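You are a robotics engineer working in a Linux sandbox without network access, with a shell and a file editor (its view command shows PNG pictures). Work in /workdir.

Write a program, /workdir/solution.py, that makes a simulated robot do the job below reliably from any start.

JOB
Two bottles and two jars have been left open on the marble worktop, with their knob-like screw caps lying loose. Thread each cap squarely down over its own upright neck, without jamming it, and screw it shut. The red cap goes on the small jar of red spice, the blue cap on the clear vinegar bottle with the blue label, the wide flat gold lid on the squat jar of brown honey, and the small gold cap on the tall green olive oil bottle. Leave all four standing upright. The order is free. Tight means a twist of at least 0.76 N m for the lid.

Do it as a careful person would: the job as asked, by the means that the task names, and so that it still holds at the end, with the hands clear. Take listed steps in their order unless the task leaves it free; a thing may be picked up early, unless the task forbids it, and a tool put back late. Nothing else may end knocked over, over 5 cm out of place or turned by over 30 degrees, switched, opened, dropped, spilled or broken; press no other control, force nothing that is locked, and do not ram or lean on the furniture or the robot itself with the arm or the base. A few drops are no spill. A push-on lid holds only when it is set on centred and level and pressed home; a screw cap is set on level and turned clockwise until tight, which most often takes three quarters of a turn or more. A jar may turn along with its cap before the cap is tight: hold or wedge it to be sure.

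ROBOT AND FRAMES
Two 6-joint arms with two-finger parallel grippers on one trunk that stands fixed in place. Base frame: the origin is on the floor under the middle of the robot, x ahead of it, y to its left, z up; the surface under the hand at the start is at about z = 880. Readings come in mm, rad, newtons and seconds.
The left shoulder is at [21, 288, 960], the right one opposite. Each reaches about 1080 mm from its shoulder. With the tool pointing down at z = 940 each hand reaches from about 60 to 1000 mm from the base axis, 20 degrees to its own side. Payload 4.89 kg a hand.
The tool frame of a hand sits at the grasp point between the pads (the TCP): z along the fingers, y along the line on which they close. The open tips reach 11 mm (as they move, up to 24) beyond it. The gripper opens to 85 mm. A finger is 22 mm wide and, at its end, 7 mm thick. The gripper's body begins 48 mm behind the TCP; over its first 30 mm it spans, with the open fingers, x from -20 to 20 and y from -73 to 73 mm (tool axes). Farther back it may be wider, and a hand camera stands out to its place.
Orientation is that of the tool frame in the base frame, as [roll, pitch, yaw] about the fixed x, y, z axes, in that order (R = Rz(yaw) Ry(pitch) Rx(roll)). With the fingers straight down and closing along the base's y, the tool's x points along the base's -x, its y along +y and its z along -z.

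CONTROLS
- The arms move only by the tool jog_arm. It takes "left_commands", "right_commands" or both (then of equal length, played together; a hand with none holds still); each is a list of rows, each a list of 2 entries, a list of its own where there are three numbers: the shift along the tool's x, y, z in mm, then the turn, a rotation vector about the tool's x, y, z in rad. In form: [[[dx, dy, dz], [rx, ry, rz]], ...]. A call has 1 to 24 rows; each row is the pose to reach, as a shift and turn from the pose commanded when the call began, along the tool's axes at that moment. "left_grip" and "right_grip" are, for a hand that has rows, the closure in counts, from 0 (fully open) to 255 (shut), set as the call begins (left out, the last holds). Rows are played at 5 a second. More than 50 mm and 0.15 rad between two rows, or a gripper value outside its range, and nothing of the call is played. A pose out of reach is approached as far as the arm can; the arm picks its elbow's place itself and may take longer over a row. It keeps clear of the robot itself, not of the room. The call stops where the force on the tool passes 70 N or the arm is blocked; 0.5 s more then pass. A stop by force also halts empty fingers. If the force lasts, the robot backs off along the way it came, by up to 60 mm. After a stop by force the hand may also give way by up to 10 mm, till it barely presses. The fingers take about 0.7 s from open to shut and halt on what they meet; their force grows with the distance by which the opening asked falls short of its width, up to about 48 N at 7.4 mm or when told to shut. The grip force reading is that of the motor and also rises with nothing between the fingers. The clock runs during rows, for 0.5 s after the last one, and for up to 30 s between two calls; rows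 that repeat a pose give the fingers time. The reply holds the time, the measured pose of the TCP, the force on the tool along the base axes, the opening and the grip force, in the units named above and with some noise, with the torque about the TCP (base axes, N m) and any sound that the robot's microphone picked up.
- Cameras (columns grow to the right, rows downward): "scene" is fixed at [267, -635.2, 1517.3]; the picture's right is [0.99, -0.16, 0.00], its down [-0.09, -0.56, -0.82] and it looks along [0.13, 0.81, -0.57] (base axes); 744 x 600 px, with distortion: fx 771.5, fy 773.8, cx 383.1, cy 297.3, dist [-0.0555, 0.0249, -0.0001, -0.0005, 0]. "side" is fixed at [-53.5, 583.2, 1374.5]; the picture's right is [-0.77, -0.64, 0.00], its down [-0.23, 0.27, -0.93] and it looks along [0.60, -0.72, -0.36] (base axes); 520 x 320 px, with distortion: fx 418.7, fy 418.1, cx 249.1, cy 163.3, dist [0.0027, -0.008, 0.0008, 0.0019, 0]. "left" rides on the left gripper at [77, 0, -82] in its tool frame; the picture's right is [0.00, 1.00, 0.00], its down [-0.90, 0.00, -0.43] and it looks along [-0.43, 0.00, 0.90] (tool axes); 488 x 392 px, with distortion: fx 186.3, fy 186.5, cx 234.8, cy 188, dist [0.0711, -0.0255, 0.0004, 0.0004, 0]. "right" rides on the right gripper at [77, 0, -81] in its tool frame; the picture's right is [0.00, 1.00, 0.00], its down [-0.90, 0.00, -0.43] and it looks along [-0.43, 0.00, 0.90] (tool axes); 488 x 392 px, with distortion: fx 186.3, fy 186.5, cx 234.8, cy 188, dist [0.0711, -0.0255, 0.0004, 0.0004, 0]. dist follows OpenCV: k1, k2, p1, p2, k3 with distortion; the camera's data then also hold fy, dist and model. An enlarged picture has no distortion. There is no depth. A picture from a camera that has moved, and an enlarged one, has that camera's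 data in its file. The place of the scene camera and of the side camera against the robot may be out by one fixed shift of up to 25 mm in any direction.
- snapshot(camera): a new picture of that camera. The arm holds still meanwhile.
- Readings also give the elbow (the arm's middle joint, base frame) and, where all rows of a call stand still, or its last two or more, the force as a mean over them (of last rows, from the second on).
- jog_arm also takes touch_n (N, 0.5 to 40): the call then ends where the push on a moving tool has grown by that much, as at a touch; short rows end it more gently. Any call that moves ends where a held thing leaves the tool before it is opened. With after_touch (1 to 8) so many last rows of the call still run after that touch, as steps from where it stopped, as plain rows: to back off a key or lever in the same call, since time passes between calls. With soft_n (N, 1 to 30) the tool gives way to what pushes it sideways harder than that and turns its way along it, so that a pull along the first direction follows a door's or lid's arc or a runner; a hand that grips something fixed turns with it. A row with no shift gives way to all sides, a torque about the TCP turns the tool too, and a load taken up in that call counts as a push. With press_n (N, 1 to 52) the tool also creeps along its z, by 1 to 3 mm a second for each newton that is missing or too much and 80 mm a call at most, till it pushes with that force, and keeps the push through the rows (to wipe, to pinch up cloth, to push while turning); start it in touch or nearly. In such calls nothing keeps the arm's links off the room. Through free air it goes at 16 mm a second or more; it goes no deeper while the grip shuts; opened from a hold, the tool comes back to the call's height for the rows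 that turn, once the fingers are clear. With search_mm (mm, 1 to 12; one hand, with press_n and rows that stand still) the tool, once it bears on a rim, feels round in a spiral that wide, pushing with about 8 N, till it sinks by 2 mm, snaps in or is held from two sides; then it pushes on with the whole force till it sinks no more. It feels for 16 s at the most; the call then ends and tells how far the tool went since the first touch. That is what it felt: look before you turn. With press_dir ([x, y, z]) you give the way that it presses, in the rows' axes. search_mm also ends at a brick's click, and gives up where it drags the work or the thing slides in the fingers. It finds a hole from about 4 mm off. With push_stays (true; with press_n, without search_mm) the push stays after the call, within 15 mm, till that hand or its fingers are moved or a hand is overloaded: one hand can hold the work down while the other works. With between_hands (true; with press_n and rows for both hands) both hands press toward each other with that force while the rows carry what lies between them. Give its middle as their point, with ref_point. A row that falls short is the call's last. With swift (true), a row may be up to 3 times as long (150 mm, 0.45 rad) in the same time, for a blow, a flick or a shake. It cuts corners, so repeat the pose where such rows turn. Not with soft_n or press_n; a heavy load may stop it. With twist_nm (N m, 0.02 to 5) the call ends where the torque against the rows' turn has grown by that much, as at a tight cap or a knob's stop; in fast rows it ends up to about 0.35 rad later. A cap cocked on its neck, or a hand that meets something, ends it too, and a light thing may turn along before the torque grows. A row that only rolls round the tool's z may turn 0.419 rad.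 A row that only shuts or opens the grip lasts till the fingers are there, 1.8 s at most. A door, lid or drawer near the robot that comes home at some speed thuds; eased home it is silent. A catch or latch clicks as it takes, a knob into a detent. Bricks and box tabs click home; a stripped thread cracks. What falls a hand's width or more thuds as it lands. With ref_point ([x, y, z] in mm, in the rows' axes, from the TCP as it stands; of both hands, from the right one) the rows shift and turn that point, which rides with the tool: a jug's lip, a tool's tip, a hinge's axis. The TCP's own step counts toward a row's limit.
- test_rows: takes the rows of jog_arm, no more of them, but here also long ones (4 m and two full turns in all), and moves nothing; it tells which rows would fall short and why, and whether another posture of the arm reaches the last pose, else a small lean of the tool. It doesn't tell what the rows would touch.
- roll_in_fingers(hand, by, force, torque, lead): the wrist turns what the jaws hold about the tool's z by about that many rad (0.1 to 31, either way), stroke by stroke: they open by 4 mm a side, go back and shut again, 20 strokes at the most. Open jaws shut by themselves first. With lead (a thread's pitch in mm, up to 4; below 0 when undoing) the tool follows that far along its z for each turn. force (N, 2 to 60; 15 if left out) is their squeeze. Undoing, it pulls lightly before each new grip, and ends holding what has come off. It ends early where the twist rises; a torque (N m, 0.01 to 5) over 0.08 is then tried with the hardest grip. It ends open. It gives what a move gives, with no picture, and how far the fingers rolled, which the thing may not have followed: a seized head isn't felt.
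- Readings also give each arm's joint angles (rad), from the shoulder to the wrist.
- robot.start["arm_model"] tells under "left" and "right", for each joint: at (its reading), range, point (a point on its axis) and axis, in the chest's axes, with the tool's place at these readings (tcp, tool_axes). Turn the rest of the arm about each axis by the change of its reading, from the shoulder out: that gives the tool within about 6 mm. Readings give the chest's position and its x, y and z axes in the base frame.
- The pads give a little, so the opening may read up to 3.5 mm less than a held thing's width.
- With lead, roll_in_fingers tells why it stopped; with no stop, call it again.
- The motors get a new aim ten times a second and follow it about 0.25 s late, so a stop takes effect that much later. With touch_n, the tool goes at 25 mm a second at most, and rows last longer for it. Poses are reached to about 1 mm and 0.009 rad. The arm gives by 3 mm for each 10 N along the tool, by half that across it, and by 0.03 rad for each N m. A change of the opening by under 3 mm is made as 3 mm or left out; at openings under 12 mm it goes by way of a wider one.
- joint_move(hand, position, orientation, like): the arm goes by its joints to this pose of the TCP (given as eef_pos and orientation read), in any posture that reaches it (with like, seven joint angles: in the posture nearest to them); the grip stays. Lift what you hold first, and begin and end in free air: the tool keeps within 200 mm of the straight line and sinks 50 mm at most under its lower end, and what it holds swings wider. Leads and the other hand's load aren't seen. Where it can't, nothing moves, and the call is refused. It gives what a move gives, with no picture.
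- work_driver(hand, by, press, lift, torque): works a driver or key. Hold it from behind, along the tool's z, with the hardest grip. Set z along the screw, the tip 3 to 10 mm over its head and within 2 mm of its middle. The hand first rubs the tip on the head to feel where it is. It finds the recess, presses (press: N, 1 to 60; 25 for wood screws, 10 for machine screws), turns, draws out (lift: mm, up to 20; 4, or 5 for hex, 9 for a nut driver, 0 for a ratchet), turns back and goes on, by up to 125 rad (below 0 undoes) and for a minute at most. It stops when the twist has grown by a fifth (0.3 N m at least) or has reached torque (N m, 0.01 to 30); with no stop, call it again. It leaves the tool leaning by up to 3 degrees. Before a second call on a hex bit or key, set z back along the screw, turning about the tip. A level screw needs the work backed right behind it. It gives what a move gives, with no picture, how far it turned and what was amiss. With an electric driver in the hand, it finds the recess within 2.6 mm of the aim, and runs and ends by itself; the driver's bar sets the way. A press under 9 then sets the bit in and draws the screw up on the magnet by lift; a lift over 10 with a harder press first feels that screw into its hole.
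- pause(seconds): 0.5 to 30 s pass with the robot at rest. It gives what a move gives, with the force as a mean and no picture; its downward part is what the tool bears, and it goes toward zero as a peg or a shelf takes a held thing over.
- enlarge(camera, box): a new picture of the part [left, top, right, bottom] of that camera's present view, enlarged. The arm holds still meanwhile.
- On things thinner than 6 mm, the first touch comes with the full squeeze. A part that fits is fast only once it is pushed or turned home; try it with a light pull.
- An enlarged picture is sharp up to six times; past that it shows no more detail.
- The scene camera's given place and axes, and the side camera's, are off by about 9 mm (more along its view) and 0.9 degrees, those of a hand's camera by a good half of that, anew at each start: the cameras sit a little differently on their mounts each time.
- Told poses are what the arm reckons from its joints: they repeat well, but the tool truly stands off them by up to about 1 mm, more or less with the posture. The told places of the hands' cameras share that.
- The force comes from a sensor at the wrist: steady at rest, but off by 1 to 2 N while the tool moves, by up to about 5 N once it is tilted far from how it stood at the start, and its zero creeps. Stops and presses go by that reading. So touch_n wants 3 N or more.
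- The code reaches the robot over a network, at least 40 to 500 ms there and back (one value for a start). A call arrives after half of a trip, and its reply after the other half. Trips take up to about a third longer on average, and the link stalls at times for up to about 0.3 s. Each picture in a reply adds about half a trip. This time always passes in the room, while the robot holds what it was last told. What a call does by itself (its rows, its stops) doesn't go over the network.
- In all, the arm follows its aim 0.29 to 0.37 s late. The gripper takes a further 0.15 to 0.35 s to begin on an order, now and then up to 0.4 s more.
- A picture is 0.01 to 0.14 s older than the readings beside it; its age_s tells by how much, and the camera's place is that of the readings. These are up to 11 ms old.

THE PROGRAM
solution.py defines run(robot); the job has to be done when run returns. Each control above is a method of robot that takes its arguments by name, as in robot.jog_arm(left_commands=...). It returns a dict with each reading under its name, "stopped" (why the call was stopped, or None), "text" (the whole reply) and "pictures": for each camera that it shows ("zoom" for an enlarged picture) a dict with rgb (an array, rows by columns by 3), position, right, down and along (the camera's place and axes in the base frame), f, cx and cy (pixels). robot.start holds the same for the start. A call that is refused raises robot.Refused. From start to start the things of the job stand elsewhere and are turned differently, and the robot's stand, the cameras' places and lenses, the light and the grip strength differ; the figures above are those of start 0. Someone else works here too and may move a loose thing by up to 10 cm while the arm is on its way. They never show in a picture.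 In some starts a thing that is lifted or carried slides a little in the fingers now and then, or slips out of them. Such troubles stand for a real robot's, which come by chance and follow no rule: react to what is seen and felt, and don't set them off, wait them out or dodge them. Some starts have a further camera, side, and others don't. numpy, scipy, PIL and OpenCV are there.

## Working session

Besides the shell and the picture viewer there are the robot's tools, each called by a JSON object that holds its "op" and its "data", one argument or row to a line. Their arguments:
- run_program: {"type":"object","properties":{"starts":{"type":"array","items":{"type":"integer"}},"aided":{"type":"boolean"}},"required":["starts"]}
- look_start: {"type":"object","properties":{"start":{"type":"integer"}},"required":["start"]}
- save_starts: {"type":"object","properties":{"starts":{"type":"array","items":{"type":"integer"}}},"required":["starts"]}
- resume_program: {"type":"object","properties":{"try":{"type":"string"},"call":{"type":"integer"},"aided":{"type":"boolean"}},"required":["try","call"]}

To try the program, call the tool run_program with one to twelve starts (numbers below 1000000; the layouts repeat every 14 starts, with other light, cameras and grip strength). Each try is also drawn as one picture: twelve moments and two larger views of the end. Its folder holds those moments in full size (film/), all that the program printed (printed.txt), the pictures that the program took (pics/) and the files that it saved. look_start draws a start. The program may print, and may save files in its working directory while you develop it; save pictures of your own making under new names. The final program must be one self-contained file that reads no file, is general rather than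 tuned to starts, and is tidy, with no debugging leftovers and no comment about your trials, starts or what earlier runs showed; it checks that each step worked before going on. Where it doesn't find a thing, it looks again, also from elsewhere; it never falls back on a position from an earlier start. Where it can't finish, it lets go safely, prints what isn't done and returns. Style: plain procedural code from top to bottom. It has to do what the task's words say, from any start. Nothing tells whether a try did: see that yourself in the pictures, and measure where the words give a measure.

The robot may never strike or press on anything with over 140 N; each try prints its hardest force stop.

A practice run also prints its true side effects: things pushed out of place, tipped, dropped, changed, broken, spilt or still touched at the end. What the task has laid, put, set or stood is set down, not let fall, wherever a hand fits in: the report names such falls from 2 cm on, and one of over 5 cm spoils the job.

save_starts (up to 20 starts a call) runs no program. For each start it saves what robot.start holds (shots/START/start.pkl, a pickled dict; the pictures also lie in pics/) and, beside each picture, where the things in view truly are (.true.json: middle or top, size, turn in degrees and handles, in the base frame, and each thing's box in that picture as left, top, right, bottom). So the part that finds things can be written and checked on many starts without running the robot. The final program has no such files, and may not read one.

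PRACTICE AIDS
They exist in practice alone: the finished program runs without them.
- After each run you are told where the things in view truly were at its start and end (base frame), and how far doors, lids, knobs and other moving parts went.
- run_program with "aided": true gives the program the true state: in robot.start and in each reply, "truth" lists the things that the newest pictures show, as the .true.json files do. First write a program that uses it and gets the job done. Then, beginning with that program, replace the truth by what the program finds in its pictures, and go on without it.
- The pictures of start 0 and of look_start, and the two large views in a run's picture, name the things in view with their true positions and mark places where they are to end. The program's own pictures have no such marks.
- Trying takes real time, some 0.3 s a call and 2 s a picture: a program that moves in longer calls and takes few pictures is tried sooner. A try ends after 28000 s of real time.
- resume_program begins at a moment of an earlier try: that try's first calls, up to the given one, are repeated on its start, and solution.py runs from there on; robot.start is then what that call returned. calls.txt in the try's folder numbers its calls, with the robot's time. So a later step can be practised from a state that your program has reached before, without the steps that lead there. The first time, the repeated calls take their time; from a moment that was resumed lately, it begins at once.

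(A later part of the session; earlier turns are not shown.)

View /workdir/pics/my_sheet0.png

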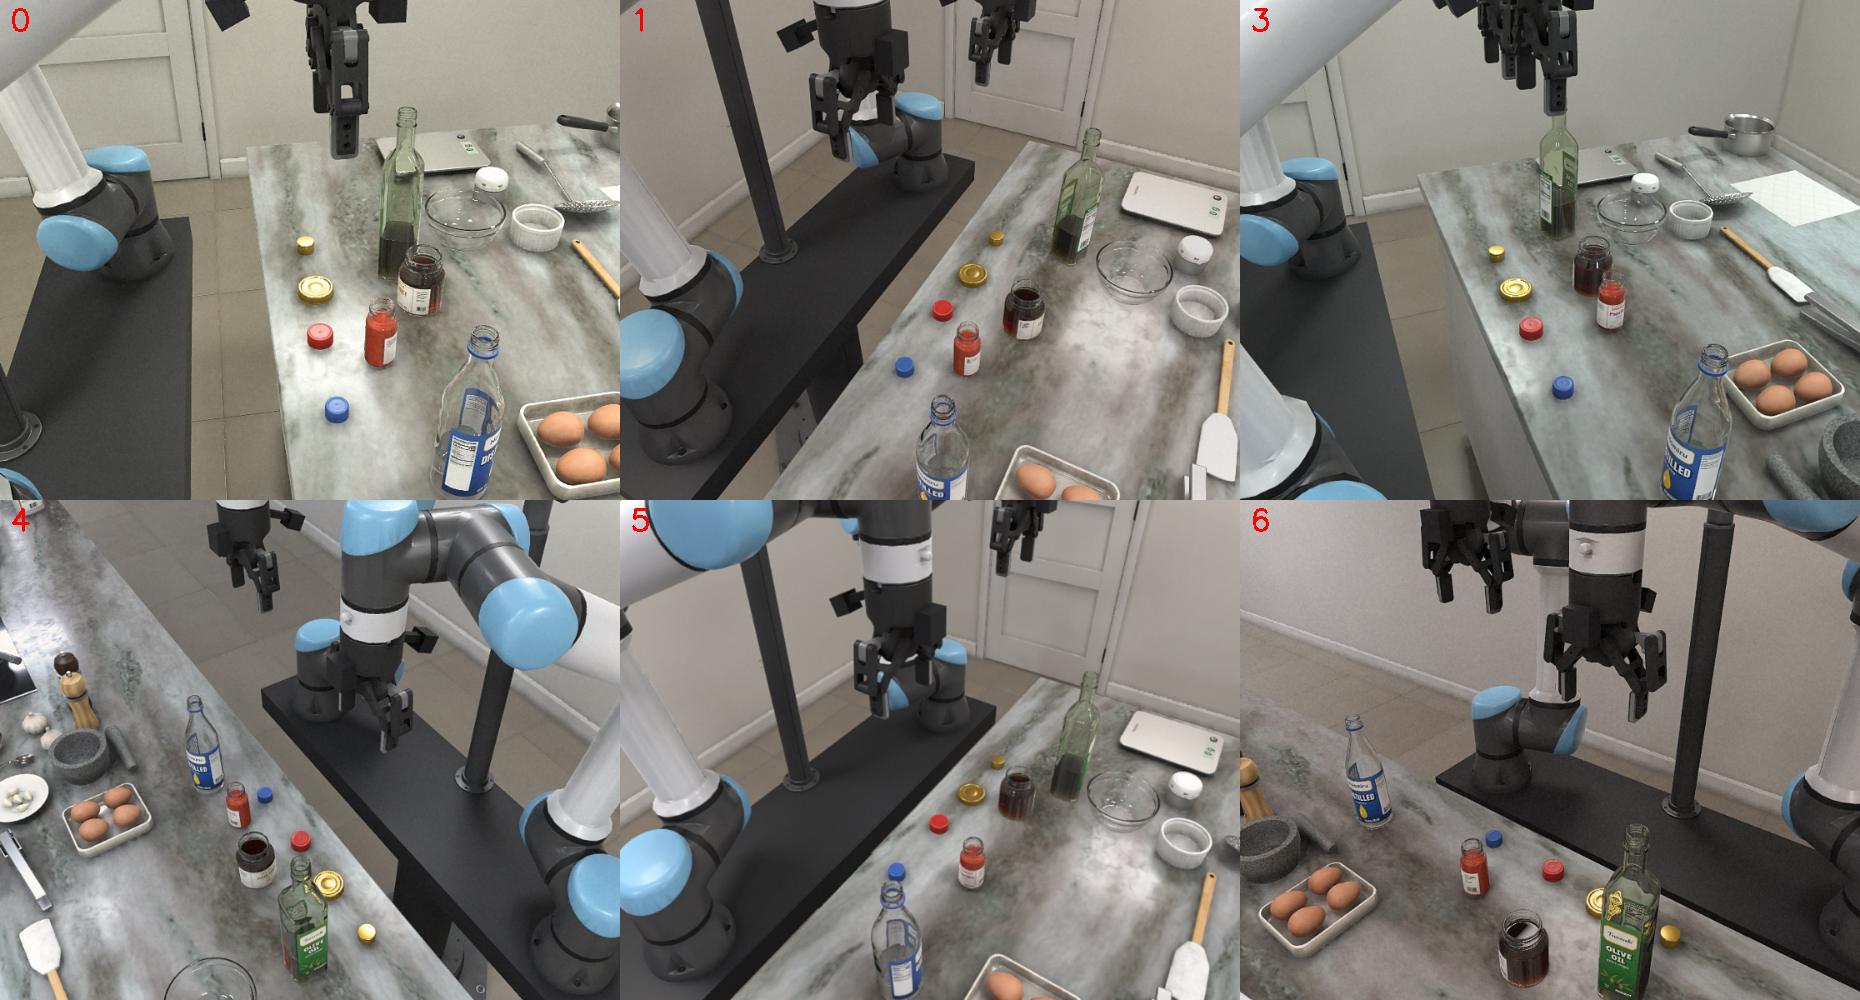

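View /workdir/pics/my_sheet1.png

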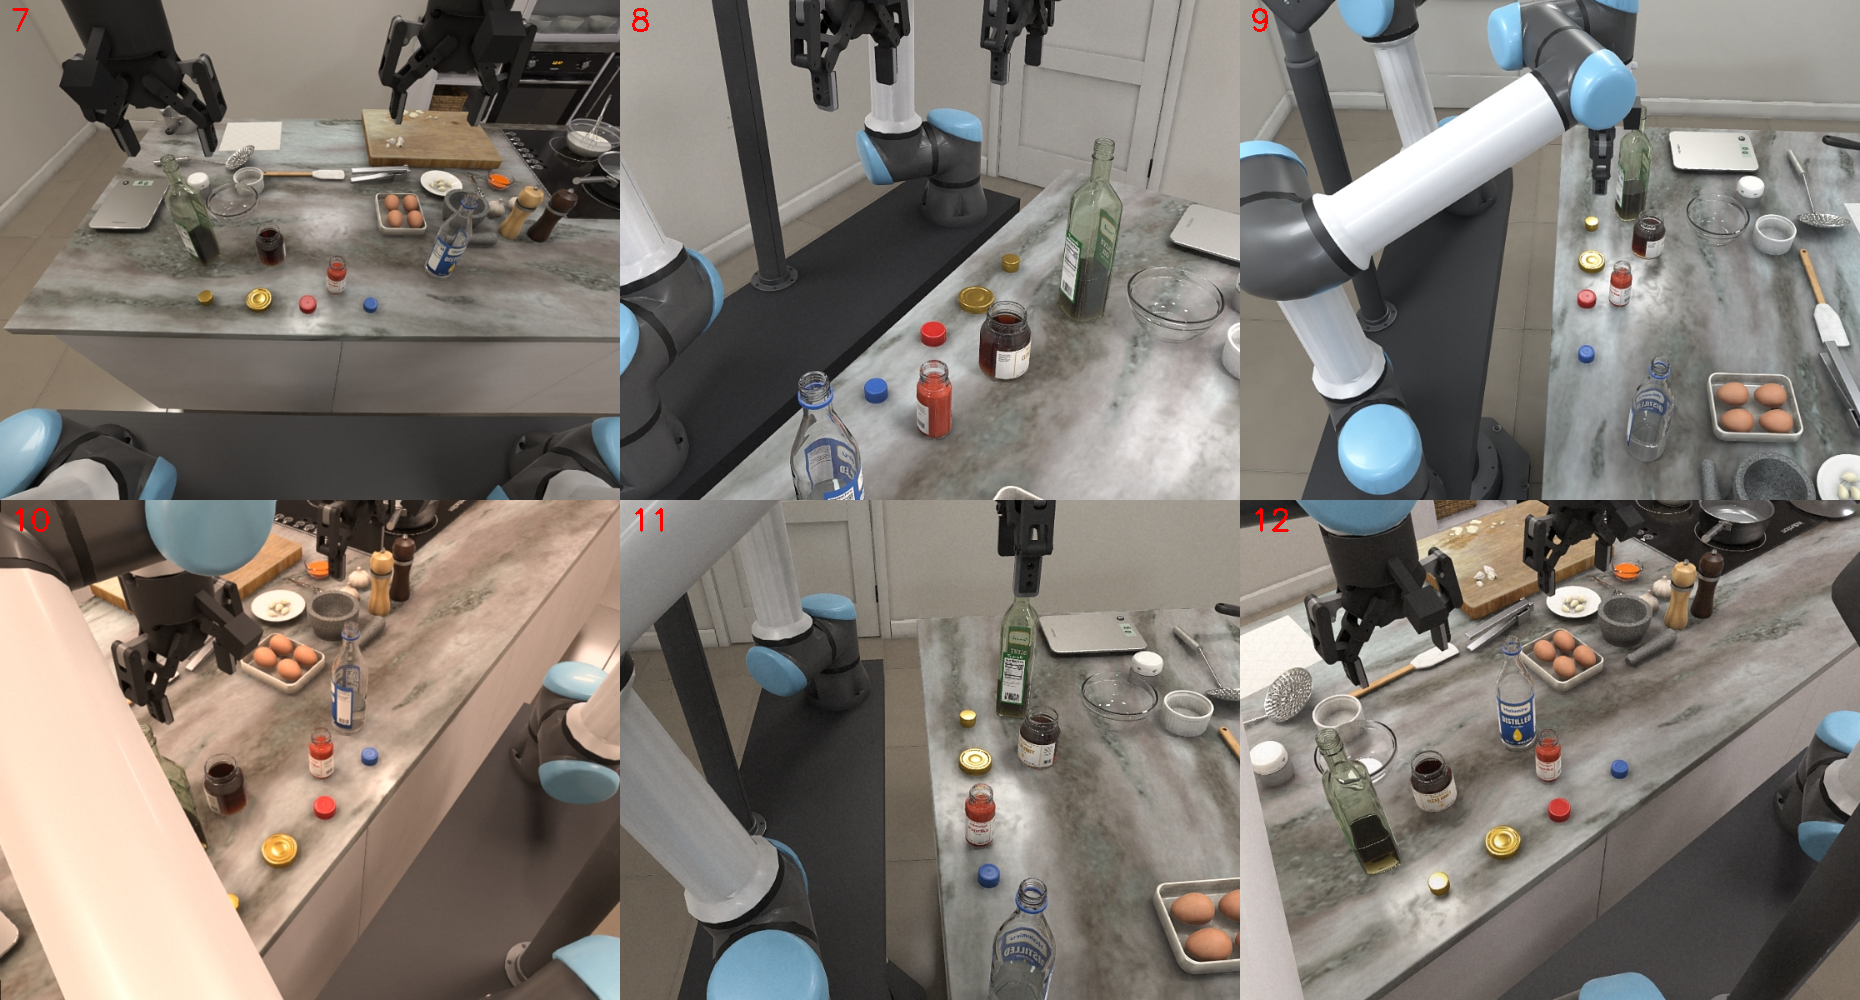

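View /workdir/pics/my_sheet2.png

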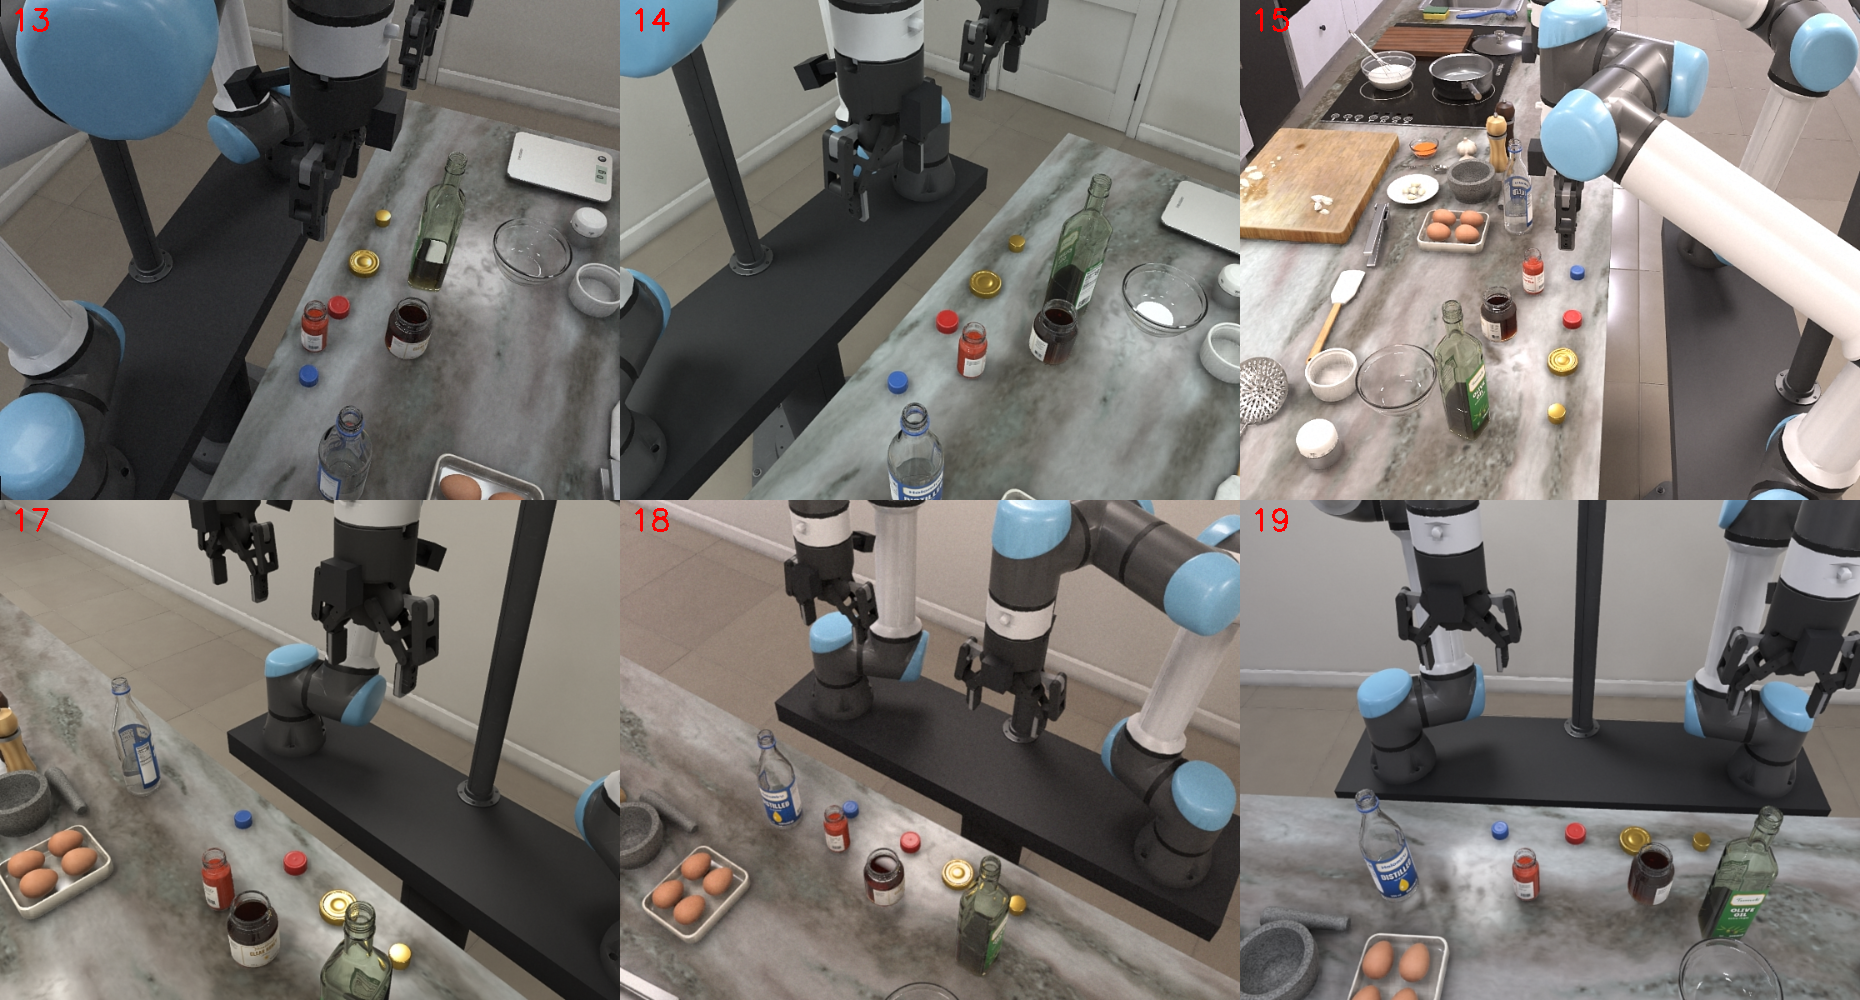

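```bash
cd /workdir; python3 -c "
import pickle,json,glob,os
import numpy as np, cv2
ims=[]
for n in [1,3,5,10,11,13]:
    s=pickle.load(open(f'shots/{n}/start.pkl','rb'))
    for c in ['right','left']:
        im=s['pictures'][c]['rgb'][:,:,::-1].copy()
        cv2.putText(im,str(n)+c,(10,30),0,1,(0,0,255),2)
        ims.append(im)
cv2.imwrite(f'pics/my_hands.png',np.vstack([np.hstack(ims[4*k:4*k+4]) for k in range(3)]))
for n in [0,1,3,5,10,11,13]:
    s=pickle.load(open(f'shots/{n}/start.pkl','rb'))
    for c in ['right','left']:
        p=s['pictures'][c]; print(n,c,p['f'],p['cx'],p['cy'],p['dist'],p['position']-np.array(s[c+'_eef_pos']),p['along'])
"
```

```text
0 right 186.3 234.8 188.0 [ 0.0711 -0.0255  0.0004  0.0004  0.    ] [-76.3   0.7  81.2] [ 0.4292  0.0011 -0.9032]
0 left 186.3 234.8 188.0 [ 0.0711 -0.0255  0.0004  0.0004  0.    ] [-75.9   0.3  80.6] [ 4.313e-01 -8.000e-04 -9.022e-01]
1 right 186.3 234.8 188.0 [ 0.0711 -0.0255  0.0004  0.0004  0.    ] [-76.5   0.3  81.2] [ 0.4296  0.0022 -0.903 ]
1 left 186.3 234.8 188.0 [ 0.0711 -0.0255  0.0004  0.0004  0.    ] [-76.3  -0.4  80.6] [ 0.4295  0.0013 -0.903 ]
3 right 186.3 234.8 188.0 [ 0.0711 -0.0255  0.0004  0.0004  0.    ] [-76.3   0.7  81.1] [ 4.281e-01 -9.000e-04 -9.038e-01]
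3 left 186.3 234.8 188.0 [ 0.0711 -0.0255  0.0004  0.0004  0.    ] [-76.2  -0.1  80.5] [ 4.315e-01 -8.000e-04 -9.021e-01]
5 right 186.3 234.8 188.0 [ 0.0711 -0.0255  0.0004  0.0004  0.    ] [-77.    0.8  80.8] [ 4.331e-01 -7.000e-04 -9.013e-01]
5 left 186.3 234.8 188.0 [ 0.0711 -0.0255  0.0004  0.0004  0.    ] [-76.    0.1  80.9] [ 0.4303 -0.0012 -0.9026]
10 right 186.3 234.8 188.0 [ 0.0711 -0.0255  0.0004  0.0004  0.    ] [-77.3  -0.6  80.7] [ 0.4274 -0.0019 -0.9041]
10 left 186.3 234.8 188.0 [ 0.0711 -0.0255  0.0004  0.0004  0.    ] [-77.6   0.   80.5] [ 4.274e-01 -9.000e-04 -9.040e-01]
11 right 186.3 234.8 188.0 [ 0.0711 -0.0255  0.0004  0.0004  0.    ] [-77.1   0.3  80.9] [ 4.304e-01  2.000e-04 -9.026e-01]
11 left 186.3 234.8 188.0 [ 0.0711 -0.0255  0.0004  0.0004  0.    ] [-76.3   0.9  80.6] [ 4.321e-01  4.000e-04 -9.019e-01]
13 right 186.3 234.8 188.0 [ 0.0711 -0.0255  0.0004  0.0004  0.    ] [-76.8  -0.6  81.1] [ 0.4322  0.0014 -0.9018]
13 left 186.3 234.8 188.0 [ 0.0711 -0.0255  0.0004  0.0004  0.    ] [-77.   -1.2  80.7] [ 4.306e-01 -7.000e-04 -9.026e-01]
```

View /workdir/pics/my_hands.png

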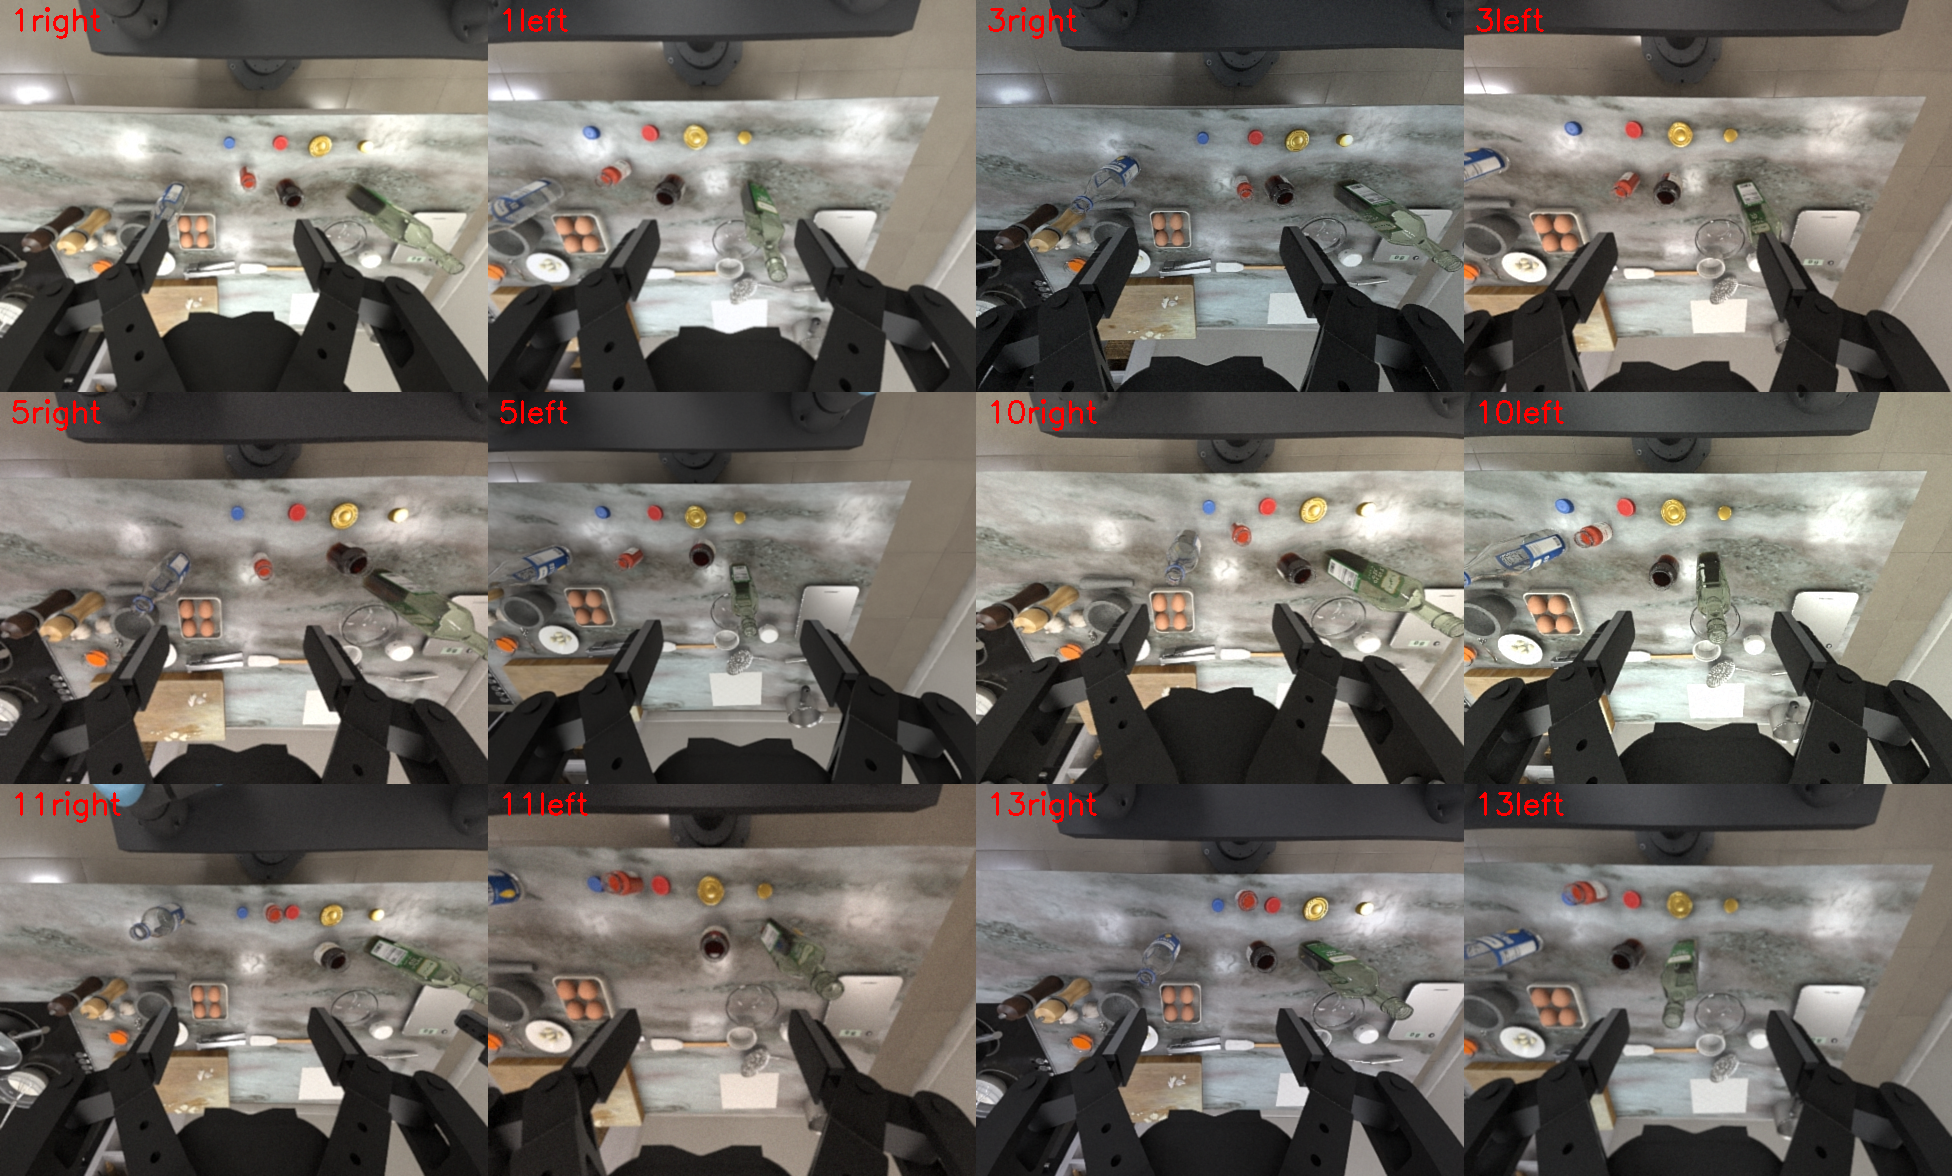

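```bash
mkdir -p /workdir/dev && cd /workdir/dev && cat > base.py <<'EOF'
import numpy as np, cv2, time, pickle
from scipy.spatial.transform import Rotation as Rot

def rpy(o): return Rot.from_euler('xyz', o).as_matrix()
def pose(r, h): return np.array(r[h+'_eef_pos'], float), rpy(r[h+'_orientation'])
def Rz(a): return Rot.from_rotvec([0,0,a]).as_matrix()
def Ry(a): return Rot.from_rotvec([0,a,0]).as_matrix()
def Rx(a): return Rot.from_rotvec([a,0,0]).as_matrix()
DOWN = np.diag([-1.,1,-1])
class S: pass
def init(robot):
    S.robot = robot; S.r = robot.start
    S.cmd = {h: pose(robot.start, h) for h in ('left','right')}
def rows_to(h, p, R, step=45., ang=0.14, hold=0):
    p0,R0 = S.cmd[h]
    d = R0.T@(np.array(p)-p0); w = Rot.from_matrix(R0.T@R).as_rotvec()
    n = max(1,int(np.ceil(max(np.linalg.norm(d)/step, np.linalg.norm(w)/ang))))
    return [[(d*k/n).tolist(), (w*k/n).tolist()] for k in list(range(1,n+1))+[n]*hold]
def move(h, p, R, grip=None, step=45., ang=0.14, hold=0, **kw):
    while True:
        rows = rows_to(h,p,R,step,ang,hold); part = rows[:24]
        a = {h+'_commands': part}
        if grip is not None: a[h+'_grip']=grip
        t=time.time()
        r = S.r = S.robot.jog_arm(**a, **kw)
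        p0,R0 = S.cmd[h]
        S.cmd[h] = (p0+R0@np.array(part[-1][0]), R0@Rot.from_rotvec(part[-1][1]).as_matrix())
        if r['stopped'] or kw:
            S.cmd[h] = pose(r,h)
            if r['stopped']: print('STOPPED', r['stopped']); return r
        if len(rows)<=24: return r
EOF
cat > build.sh <<'EOF'
#!/bin/bash
cd /workdir/dev; cat "$@" > ../solution.py
EOF
chmod +x build.sh
cat > e1.py <<'EOF'
def run(robot):
    init(robot)
    print([a for a in dir(robot) if not a.startswith('_')])
    print(robot.start.get('truth'))
    t=time.time()
    r = move('left',[400,150,1330],DOWN)
    print(time.time()-t, r['text'], list(r['pictures']), list(r))
    r = move('right',[400,-150,1330],DOWN)
    print(r['text'])
    log=[]
    t=time.time()
    r = robot.snapshot(camera='scene'); print(time.time()-t, r['text'], list(r['pictures'])); log.append(r)
    r = robot.enlarge(camera='scene', box=[250,0,550,240]); print(r['text'], {k:v for k,v in r['pictures']['zoom'].items() if k!='rgb'}, r['pictures']['zoom']['rgb'].shape); log.append(r)
    r = robot.enlarge(camera='right', box=[200,100,300,200]); print(r['text'], {k:v for k,v in r['pictures']['zoom'].items() if k!='rgb'}, r['pictures']['zoom']['rgb'].shape); log.append(r)
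    r = robot.enlarge(camera='right', box=[0,0,488,392]); print(r['text'], {k:v for k,v in r['pictures']['zoom'].items() if k!='rgb'}, r['pictures']['zoom']['rgb'].shape); log.append(r)
    r = robot.test_rows(left_commands=[[[0,0,300],[0,0,0]],[[0,-900,300],[0,0,0]]]); print(r)
    r = robot.pause(seconds=0.5); print(r['text'])
    pickle.dump(log,open('e1.pkl','wb'))
EOF
./build.sh base.py e1.py
```

```text
(no output)
```

{"op": "run_program", "data": {
  "starts": [0],
  "aided": true
}}

```text
start 0: the program ran to its end; ended at 5 s after 8 calls; force stops 0; side effects: none; picture: runs/002_start0/film.png
truly, at the start (base frame, mm): spice jar middle [447.0, -11.0, 930.0], turned 130.0 degrees; honey jar middle [536.0, 95.0, 928.0], turned -90.0 degrees; bottle of white vinegar middle [492.0, -223.0, 996.0], turned 58.0 degrees; olive oil bottle middle [522.0, 183.0, 1024.0], turned -110.0 degrees; lid middle [370.0, -100.0, 889.0], turned 90.0 degrees
truly, at the end (base frame, mm): spice jar middle [447.0, -11.0, 930.0], turned 130.0 degrees; honey jar middle [536.0, 95.0, 928.0], turned -90.0 degrees; bottle of white vinegar middle [492.0, -223.0, 996.0], turned 58.0 degrees; olive oil bottle middle [522.0, 183.0, 1024.0], turned -110.0 degrees; lid middle [380.0, 150.0, 887.0], turned 90.0 degrees; lid middle [370.0, -100.0, 889.0], turned 90.0 degrees
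6e-03,  1.0e+00,  4.0e-04]), 'down': array([0.9032, 0.0013, 0.4292]), 'along': array([ 4.292e-01,  9.000e-04, -9.032e-01]), 'f': 739.7, 'cx': 184.5, 'cy': 344.0, 'age_s': 0.14} (392, 488, 3)
0.97 times; it has an f, cx and cy of its own {'position': array([ 323.7, -149.5, 1411. ]), 'right': array([-1.6e-03,  1.0e+00,  3.0e-04]), 'down': array([0.9033, 0.0013, 0.4291]), 'along': array([ 4.291e-01,  9.000e-04, -9.033e-01]), 'f': 181.5, 'cx': 229.8, 'cy': 184.7, 'age_s': 0.12} (392, 488, 3)
{'stopped': None, 'text': 'left hand would fall short: row 2 (row 2: the arm would meet the other arm; short by 689.0 mm and 0.0 rad; no clear posture reaches the last pose from here)', 'left hand would fall short': 'row 2 (row 2: the arm would meet the other arm; short by 689.0 mm and 0.0 rad; no clear posture reaches the last pose from here)', 'truth': [{'name': 'spice jar', 'centre': [447.0, -11.0, 930.0], 'size': [43.0, 43.0, 100.0], 'yaw': 130.0, 'tilt': 0, 'foot_top_z': [880.0, 980.0]}, {'name': 'honey jar', 'centre': [536.0, 95.0, 928.0], 'size': [70.0, 70.0, 96.0], 'yaw': -90.0, 'tilt': 0, 'foot_top_z': [880.0, 976.0]}, {'name': 'bottle of white vinegar', 'centre': [492.0, -223.0, 996.0], 'size': [66.0, 66.0, 233.0], 'yaw': 58.0, 'tilt': 0, 'foot_top_z': [880.0, 1113.0]}, {'name': 'olive oil bottle', 'centre': [522.0, 183.0, 1024.0], 'size': [62.0, 62.0, 288.0], 'yaw': -110.0, 'tilt': 0, 'foot_top_z': [880.0, 1168.0]}, {'name': 'lid', 'centre': [380.0, 150.0, 887.0], 'size': [60.0, 59.0, 14.0], 'yaw': 90.0, 'tilt': 0, 'foot_top_z': [880.0, 894.0]}, {'name': 'lid', 'centre': [370.0, -100.0, 889.0], 'size': [32.0, 32.0, 18.0], 'yaw': 90.0, 'tilt': 0, 'foot_top_z': [880.0, 898.0]}], 'pictures': {}}
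clock: 5.1
left_eef_pos: [399.8, 150.0, 1329.7]
left_orientation: [-3.14, 0.002, 3.14]
left_force: [-0.6, 0.8, -0.9]
left_mean force: [-0.72, 0.9, -0.77]
left_wrist_torque: [-0.1, -0.11, 0.0]
left_finger_gap: 85.1
left_gripper_force: 0.0
left_joint angles: [0.356, -0.075, 0.0, 1.147, 1.073, 1.569, 0.354]
left_elbow: [27.8, 425.0, 1383.9]
right_eef_pos: [400.3, -150.1, 1330.0]
right_orientation: [-3.14, -0.002, -3.141]
right_force: [-0.5, 0.4, -0.4]
right_mean force: [-0.35, 0.34, -0.34]
right_wrist_torque: [-0.05, -0.06, 0.0]
right_finger_gap: 85.1
right_gripper_force: 0.0
right_joint angles: [0.358, -0.072, 0.0, 1.141, 1.068, 1.571, 0.356]
right_elbow: [28.9, -424.0, 1383.9]
chest position: [-0.2, 0.1, 959.9]
chest axes: [[1.0, 0.0, 0.0], [0.0, 1.0, 0.0], [0.0, 0.0, 1.0]]
```

```bash
cd /workdir; ls -R runs/002_start0 | head -40; cat runs/002_start0/calls.txt; grep -v -E '^(left_|right_|chest)' runs/002_start0/printed.txt | cut -c1-700 | head -30
```

```text
runs/002_start0:
calls.txt
e1.pkl
film
film.png
pics
printed.txt
solution.py

runs/002_start0/film:
00_0s.png
01_0s.png
02_0s.png
03_3s.png
04_3s.png
05_3s.png
06_3s.png
07_3s.png
08_3s.png
09_5s.png
10_5s.png
11_5s.png

runs/002_start0/pics:
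000_left.json
000_left.png
000_right.json
000_right.png
000_scene.json
000_scene.png
000_side.json
000_side.png
003_scene.json
003_scene.png
004_zoom.json
004_zoom.png
005_zoom.json
005_zoom.png
006_zoom.json
006_zoom.png
1 1.2 s jog_arm
2 2.5 s jog_arm
3 2.7 s snapshot
4 3.0 s enlarge
5 3.3 s enlarge
6 3.6 s enlarge
7 3.9 s test_rows
8 5.1 s pause
['Refused', 'start']
[{'name': 'spice jar', 'centre': [447.0, -11.0, 930.0], 'size': [43.0, 43.0, 100.0], 'yaw': 130.0, 'tilt': 0, 'foot_top_z': [880.0, 980.0]}, {'name': 'honey jar', 'centre': [536.0, 95.0, 928.0], 'size': [70.0, 70.0, 96.0], 'yaw': -90.0, 'tilt': 0, 'foot_top_z': [880.0, 976.0]}, {'name': 'bottle of white vinegar', 'centre': [492.0, -223.0, 996.0], 'size': [66.0, 66.0, 233.0], 'yaw': 58.0, 'tilt': 0, 'foot_top_z': [880.0, 1113.0]}, {'name': 'olive oil bottle', 'centre': [522.0, 183.0, 1024.0], 'size': [62.0, 62.0, 288.0], 'yaw': -110.0, 'tilt': 0, 'foot_top_z': [880.0, 1168.0]}, {'name': 'lid', 'centre': [370.0, -100.0, 889.0], 'size': [32.0, 32.0, 18.0], 'yaw': 90.0, 'tilt': 0, 'foot_top_z': 
2.0136168003082275 clock: 1.2
left joints allow a turn about the tool's z of: [3.316, -2.618]
clock: 2.5
right joints allow a turn about the tool's z of: [2.618, -3.316]
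1.2513372898101807 taken ['scene']
2.46 times; it has an f, cx and cy of its own {'position': array([ 267. , -635.2, 1517.3]), 'right': array([ 0.9874, -0.1584,  0.    ]), 'down': array([-0.0904, -0.5634, -0.8212]), 'along': array([ 0.13  ,  0.8109, -0.5706]), 'f': 1894.6, 'cx': 329.7, 'cy': 739.2, 'age_s': 0.115} (603, 744, 3)
3.97 times; it has an f, cx and cy of its own {'position': array([ 323.7, -149.5, 1411. ]), 'right': array([-1.6e-03,  1.0e+00,  4.0e-04]), 'down': array([0.9032, 0.0013, 0.4292]), 'along': array([ 4.292e-01,  9.000e-04, -9.032e-01]), 'f': 739.7, 'cx': 184.5, 'cy': 344.0, 'age_s': 0.14} (392, 488, 3)
0.97 times; it has an f, cx and cy of its own {'position': array([ 323.7, -149.5, 1411. ]), 'right': array([-1.6e-03,  1.0e+00,  3.0e-04]), 'down': array([0.9033, 0.0013, 0.4291]), 'along': array([ 4.291e-01,  9.000e-04, -9.033e-01]), 'f': 181.5, 'cx': 229.8, 'cy': 184.7, 'age_s': 0.12} (392, 488, 3)
{'stopped': None, 'text': 'left hand would fall short: row 2 (row 2: the arm would meet the other arm; short by 689.0 mm and 0.0 rad; no clear posture reaches the last pose from here)', 'left hand would fall short': 'row 2 (row 2: the arm would meet the other arm; short by 689.0 mm and 0.0 rad; no clear posture reaches the last pose from here)', 'truth': [{'name': 'spice jar', 'centre': [447.0, -11.0, 930.0], 'size': [43.0, 43.0, 100.0], 'yaw': 130.0, 'tilt': 0, 'foot_top_z': [880.0, 980.0]}, {'name': 'honey jar', 'centre': [536.0, 95.0, 928.0], 'size': [70.0, 70.0, 96.0], 'yaw': -90.0, 'tilt': 0, 'foot_top_z': [880.0, 976.0]}, {'name': 'bottle of white vinegar', 'centre': [492.0, -223.0, 99
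clock: 5.1
```

```bash
cd /workdir/dev && cat > e2.py <<'EOF'
def run(robot):
    init(robot)
    cam = robot.start['pictures']['scene']
    log=[]
    move('left',[330,350,1400],DOWN)
    a = cam['along']; ah = np.array([a[0],a[1],0]); ah/=np.linalg.norm(ah)
    z = cam['down'].copy()
    p = cam['position']+620*a+110*z
    print(p)
    y = a.copy(); x = np.cross(y,z)
    R = np.column_stack([x,y,z])
    U,_,V=np.linalg.svd(R); R=U@V
    for roll,grips in ((0,[0]),(np.pi/2,[0,75,140,165,255])):
        r = move('right',p,R@Rz(roll),hold=2)
        for g in grips:
            r = move('right',p,R@Rz(roll),grip=g,hold=6)
            print(g, r['right_finger_gap'], r['right_gripper_force'])
            r2 = robot.enlarge(camera='scene', box=[130,60,630,520])
            log.append((r,r2['pictures']['zoom']))
    for g in range(255,-1,-15):
        r = move('right',p,R@Rz(roll),grip=g,hold=4)
        print(g, r['right_finger_gap'], r['right_gripper_force'])
    print(r['text'])
    pickle.dump(log,open('e2.pkl','wb'))
EOF
./build.sh base.py e2.py
```

```text
(no output)
```

{"op": "run_program", "data": {
  "starts": [0]
}}

```text
start 0: the program ran to its end; ended at 65 s after 33 calls; force stops 0; side effects: none; picture: runs/003_start0/film.png
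truly, at the start (base frame, mm): spice jar middle [447.0, -11.0, 930.0], turned 130.0 degrees; honey jar middle [536.0, 95.0, 928.0], turned -90.0 degrees; bottle of white vinegar middle [492.0, -223.0, 996.0], turned 58.0 degrees; olive oil bottle middle [522.0, 183.0, 1024.0], turned -110.0 degrees; lid middle [370.0, -100.0, 889.0], turned 90.0 degrees
truly, at the end (base frame, mm): spice jar middle [447.0, -11.0, 930.0], turned 130.0 degrees; honey jar middle [536.0, 95.0, 928.0], turned -90.0 degrees; bottle of white vinegar middle [492.0, -223.0, 996.0], turned 58.0 degrees; olive oil bottle middle [522.0, 183.0, 1024.0], turned -110.0 degrees; lid middle [370.0, -100.0, 889.0], turned 90.0 degrees; lid middle [370.0, 40.0, 889.0], turned 90.0 degrees; egg middle [630.0, -191.0, 904.0], turned 77.0 degrees; egg middle [629.0, -246.0, 904.0], turned 77.0 degrees; granite pestle middle [570.0, -385.0, 898.0], turned 90.0 degrees; egg dish middle [665.0, -210.0, 894.0], turned 90.0 degrees; lid middle [380.0, 150.0, 887.0], turned 90.0 degrees; egg middle [696.0, -192.0, 904.0], turned 80.0 degrees; egg middle [696.0, -245.0, 904.0], turned 78.0 degrees; granite mortar middle [657.0, -385.0, 913.0], turned 90.0 degrees; salt mill top middle [610.0, -510.0, 1009.0], turned to 0.0 degrees (shut 0.0, open 360.0); salt mill middle [610.0, -510.0, 934.0], turned 90.0 degrees
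truly, parts that move: salt mill top turns from 0 (shut) to 360 (open) degrees: 0 at the start, 0 to 0 on the way, 0 at the end
[ 337.656 -194.416 1073.196]
0 85.1 0.0
0 85.1 0.0
75 60.5 0.1
140 38.4 0.1
165 30.4 0.1
255 0.0 36.0
255 0.0 35.4
240 6.1 0.1
225 9.9 0.1
210 14.7 0.1
195 19.8 0.1
180 25.0 0.1
165 30.1 0.0
150 34.9 0.1
135 40.0 0.0
120 44.8 0.0
105 49.9 0.1
90 54.7 0.0
75 60.2 0.1
60 64.6 0.1
45 70.1 0.1
30 74.9 0.1
15 79.7 0.1
0 85.1 0.0
clock: 65.1
left_eef_pos: [330.1, 349.4, 1400.3]
left_orientation: [3.142, 0.002, 3.14]
left_force: [-0.3, 0.4, -1.1]
left_mean force: [-0.38, 0.32, -1.16]
left_wrist_torque: [-0.02, -0.07, -0.01]
left_finger_gap: 85.1
left_gripper_force: 0.0
left_joint angles: [-0.246, -0.316, 0.0, 1.098, 0.784, 1.569, -0.25]
left_elbow: [-66.0, 381.1, 1364.0]
right_eef_pos: [338.4, -194.7, 1073.4]
right_orientation: [-3.142, 0.607, 1.41]
right_force: [0.6, 1.5, 0.5]
right_mean force: [0.07, 1.57, -0.06]
right_wrist_torque: [-0.15, 0.13, -0.03]
right_finger_gap: 85.1
right_gripper_force: 0.0
right_joint angles: [0.588, -0.059, 0.0, 1.808, 1.307, 2.002, 2.419]
right_elbow: [35.0, -428.0, 1384.0]
right joints allow a turn about the tool's z of: [0.524, -5.411]
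chest position: [-0.2, 0.1, 959.9]
chest axes: [[1.0, 0.0, 0.0], [0.0, 1.0, 0.0], [0.0, 0.0, 1.0]]
```

```bash
cd /workdir/dev && cat > v2.py <<'EOF'
from base import *
log=pickle.load(open('../runs/003_start0/e2.pkl','rb'))
outs=[]
for i,(r,c) in enumerate(log):
    p,R=pose(r,'right')
    # rectify onto the tool plane
    ax = R[:,0] if i==0 else R[:,1]
    u,v=np.meshgrid(np.arange(-130,130,0.4),np.arange(-290,50,0.4))
    P=p+u[...,None]*ax+v[...,None]*R[:,2]-c['position']
    X=P@c['right'];Y=P@c['down'];Z=P@c['along']
    im=cv2.remap(c['rgb'][:,:,::-1].copy(),(X/Z*c['f']+c['cx']).astype('f4'),(Y/Z*c['f']+c['cy']).astype('f4'),1)
    im=(255*(im/255.)**0.6).astype('u1')
    for k in range(-120,130,20):
        x=int((k+130)/.4); cv2.line(im,(x,0),(x,900),(0,255,255) if k else (0,0,255),1); cv2.putText(im,str(k),(x-12,12),0,.4,(0,0,255),1)
    for k in range(-280,50,20):
        y=int((k+290)/.4); cv2.line(im,(0,y),(900,y),(0,255,255) if k else (0,0,255),1); cv2.putText(im,str(k),(0,y-2),0,.4,(0,0,255),1)
    outs.append(im)
cv2.imwrite('../pics/my_hand_a.png',np.hstack(outs[:3]))
cv2.imwrite('../pics/my_hand_b.png',np.hstack(outs[3:]))
EOF
python3 v2.py
```

```text
(no output)
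```

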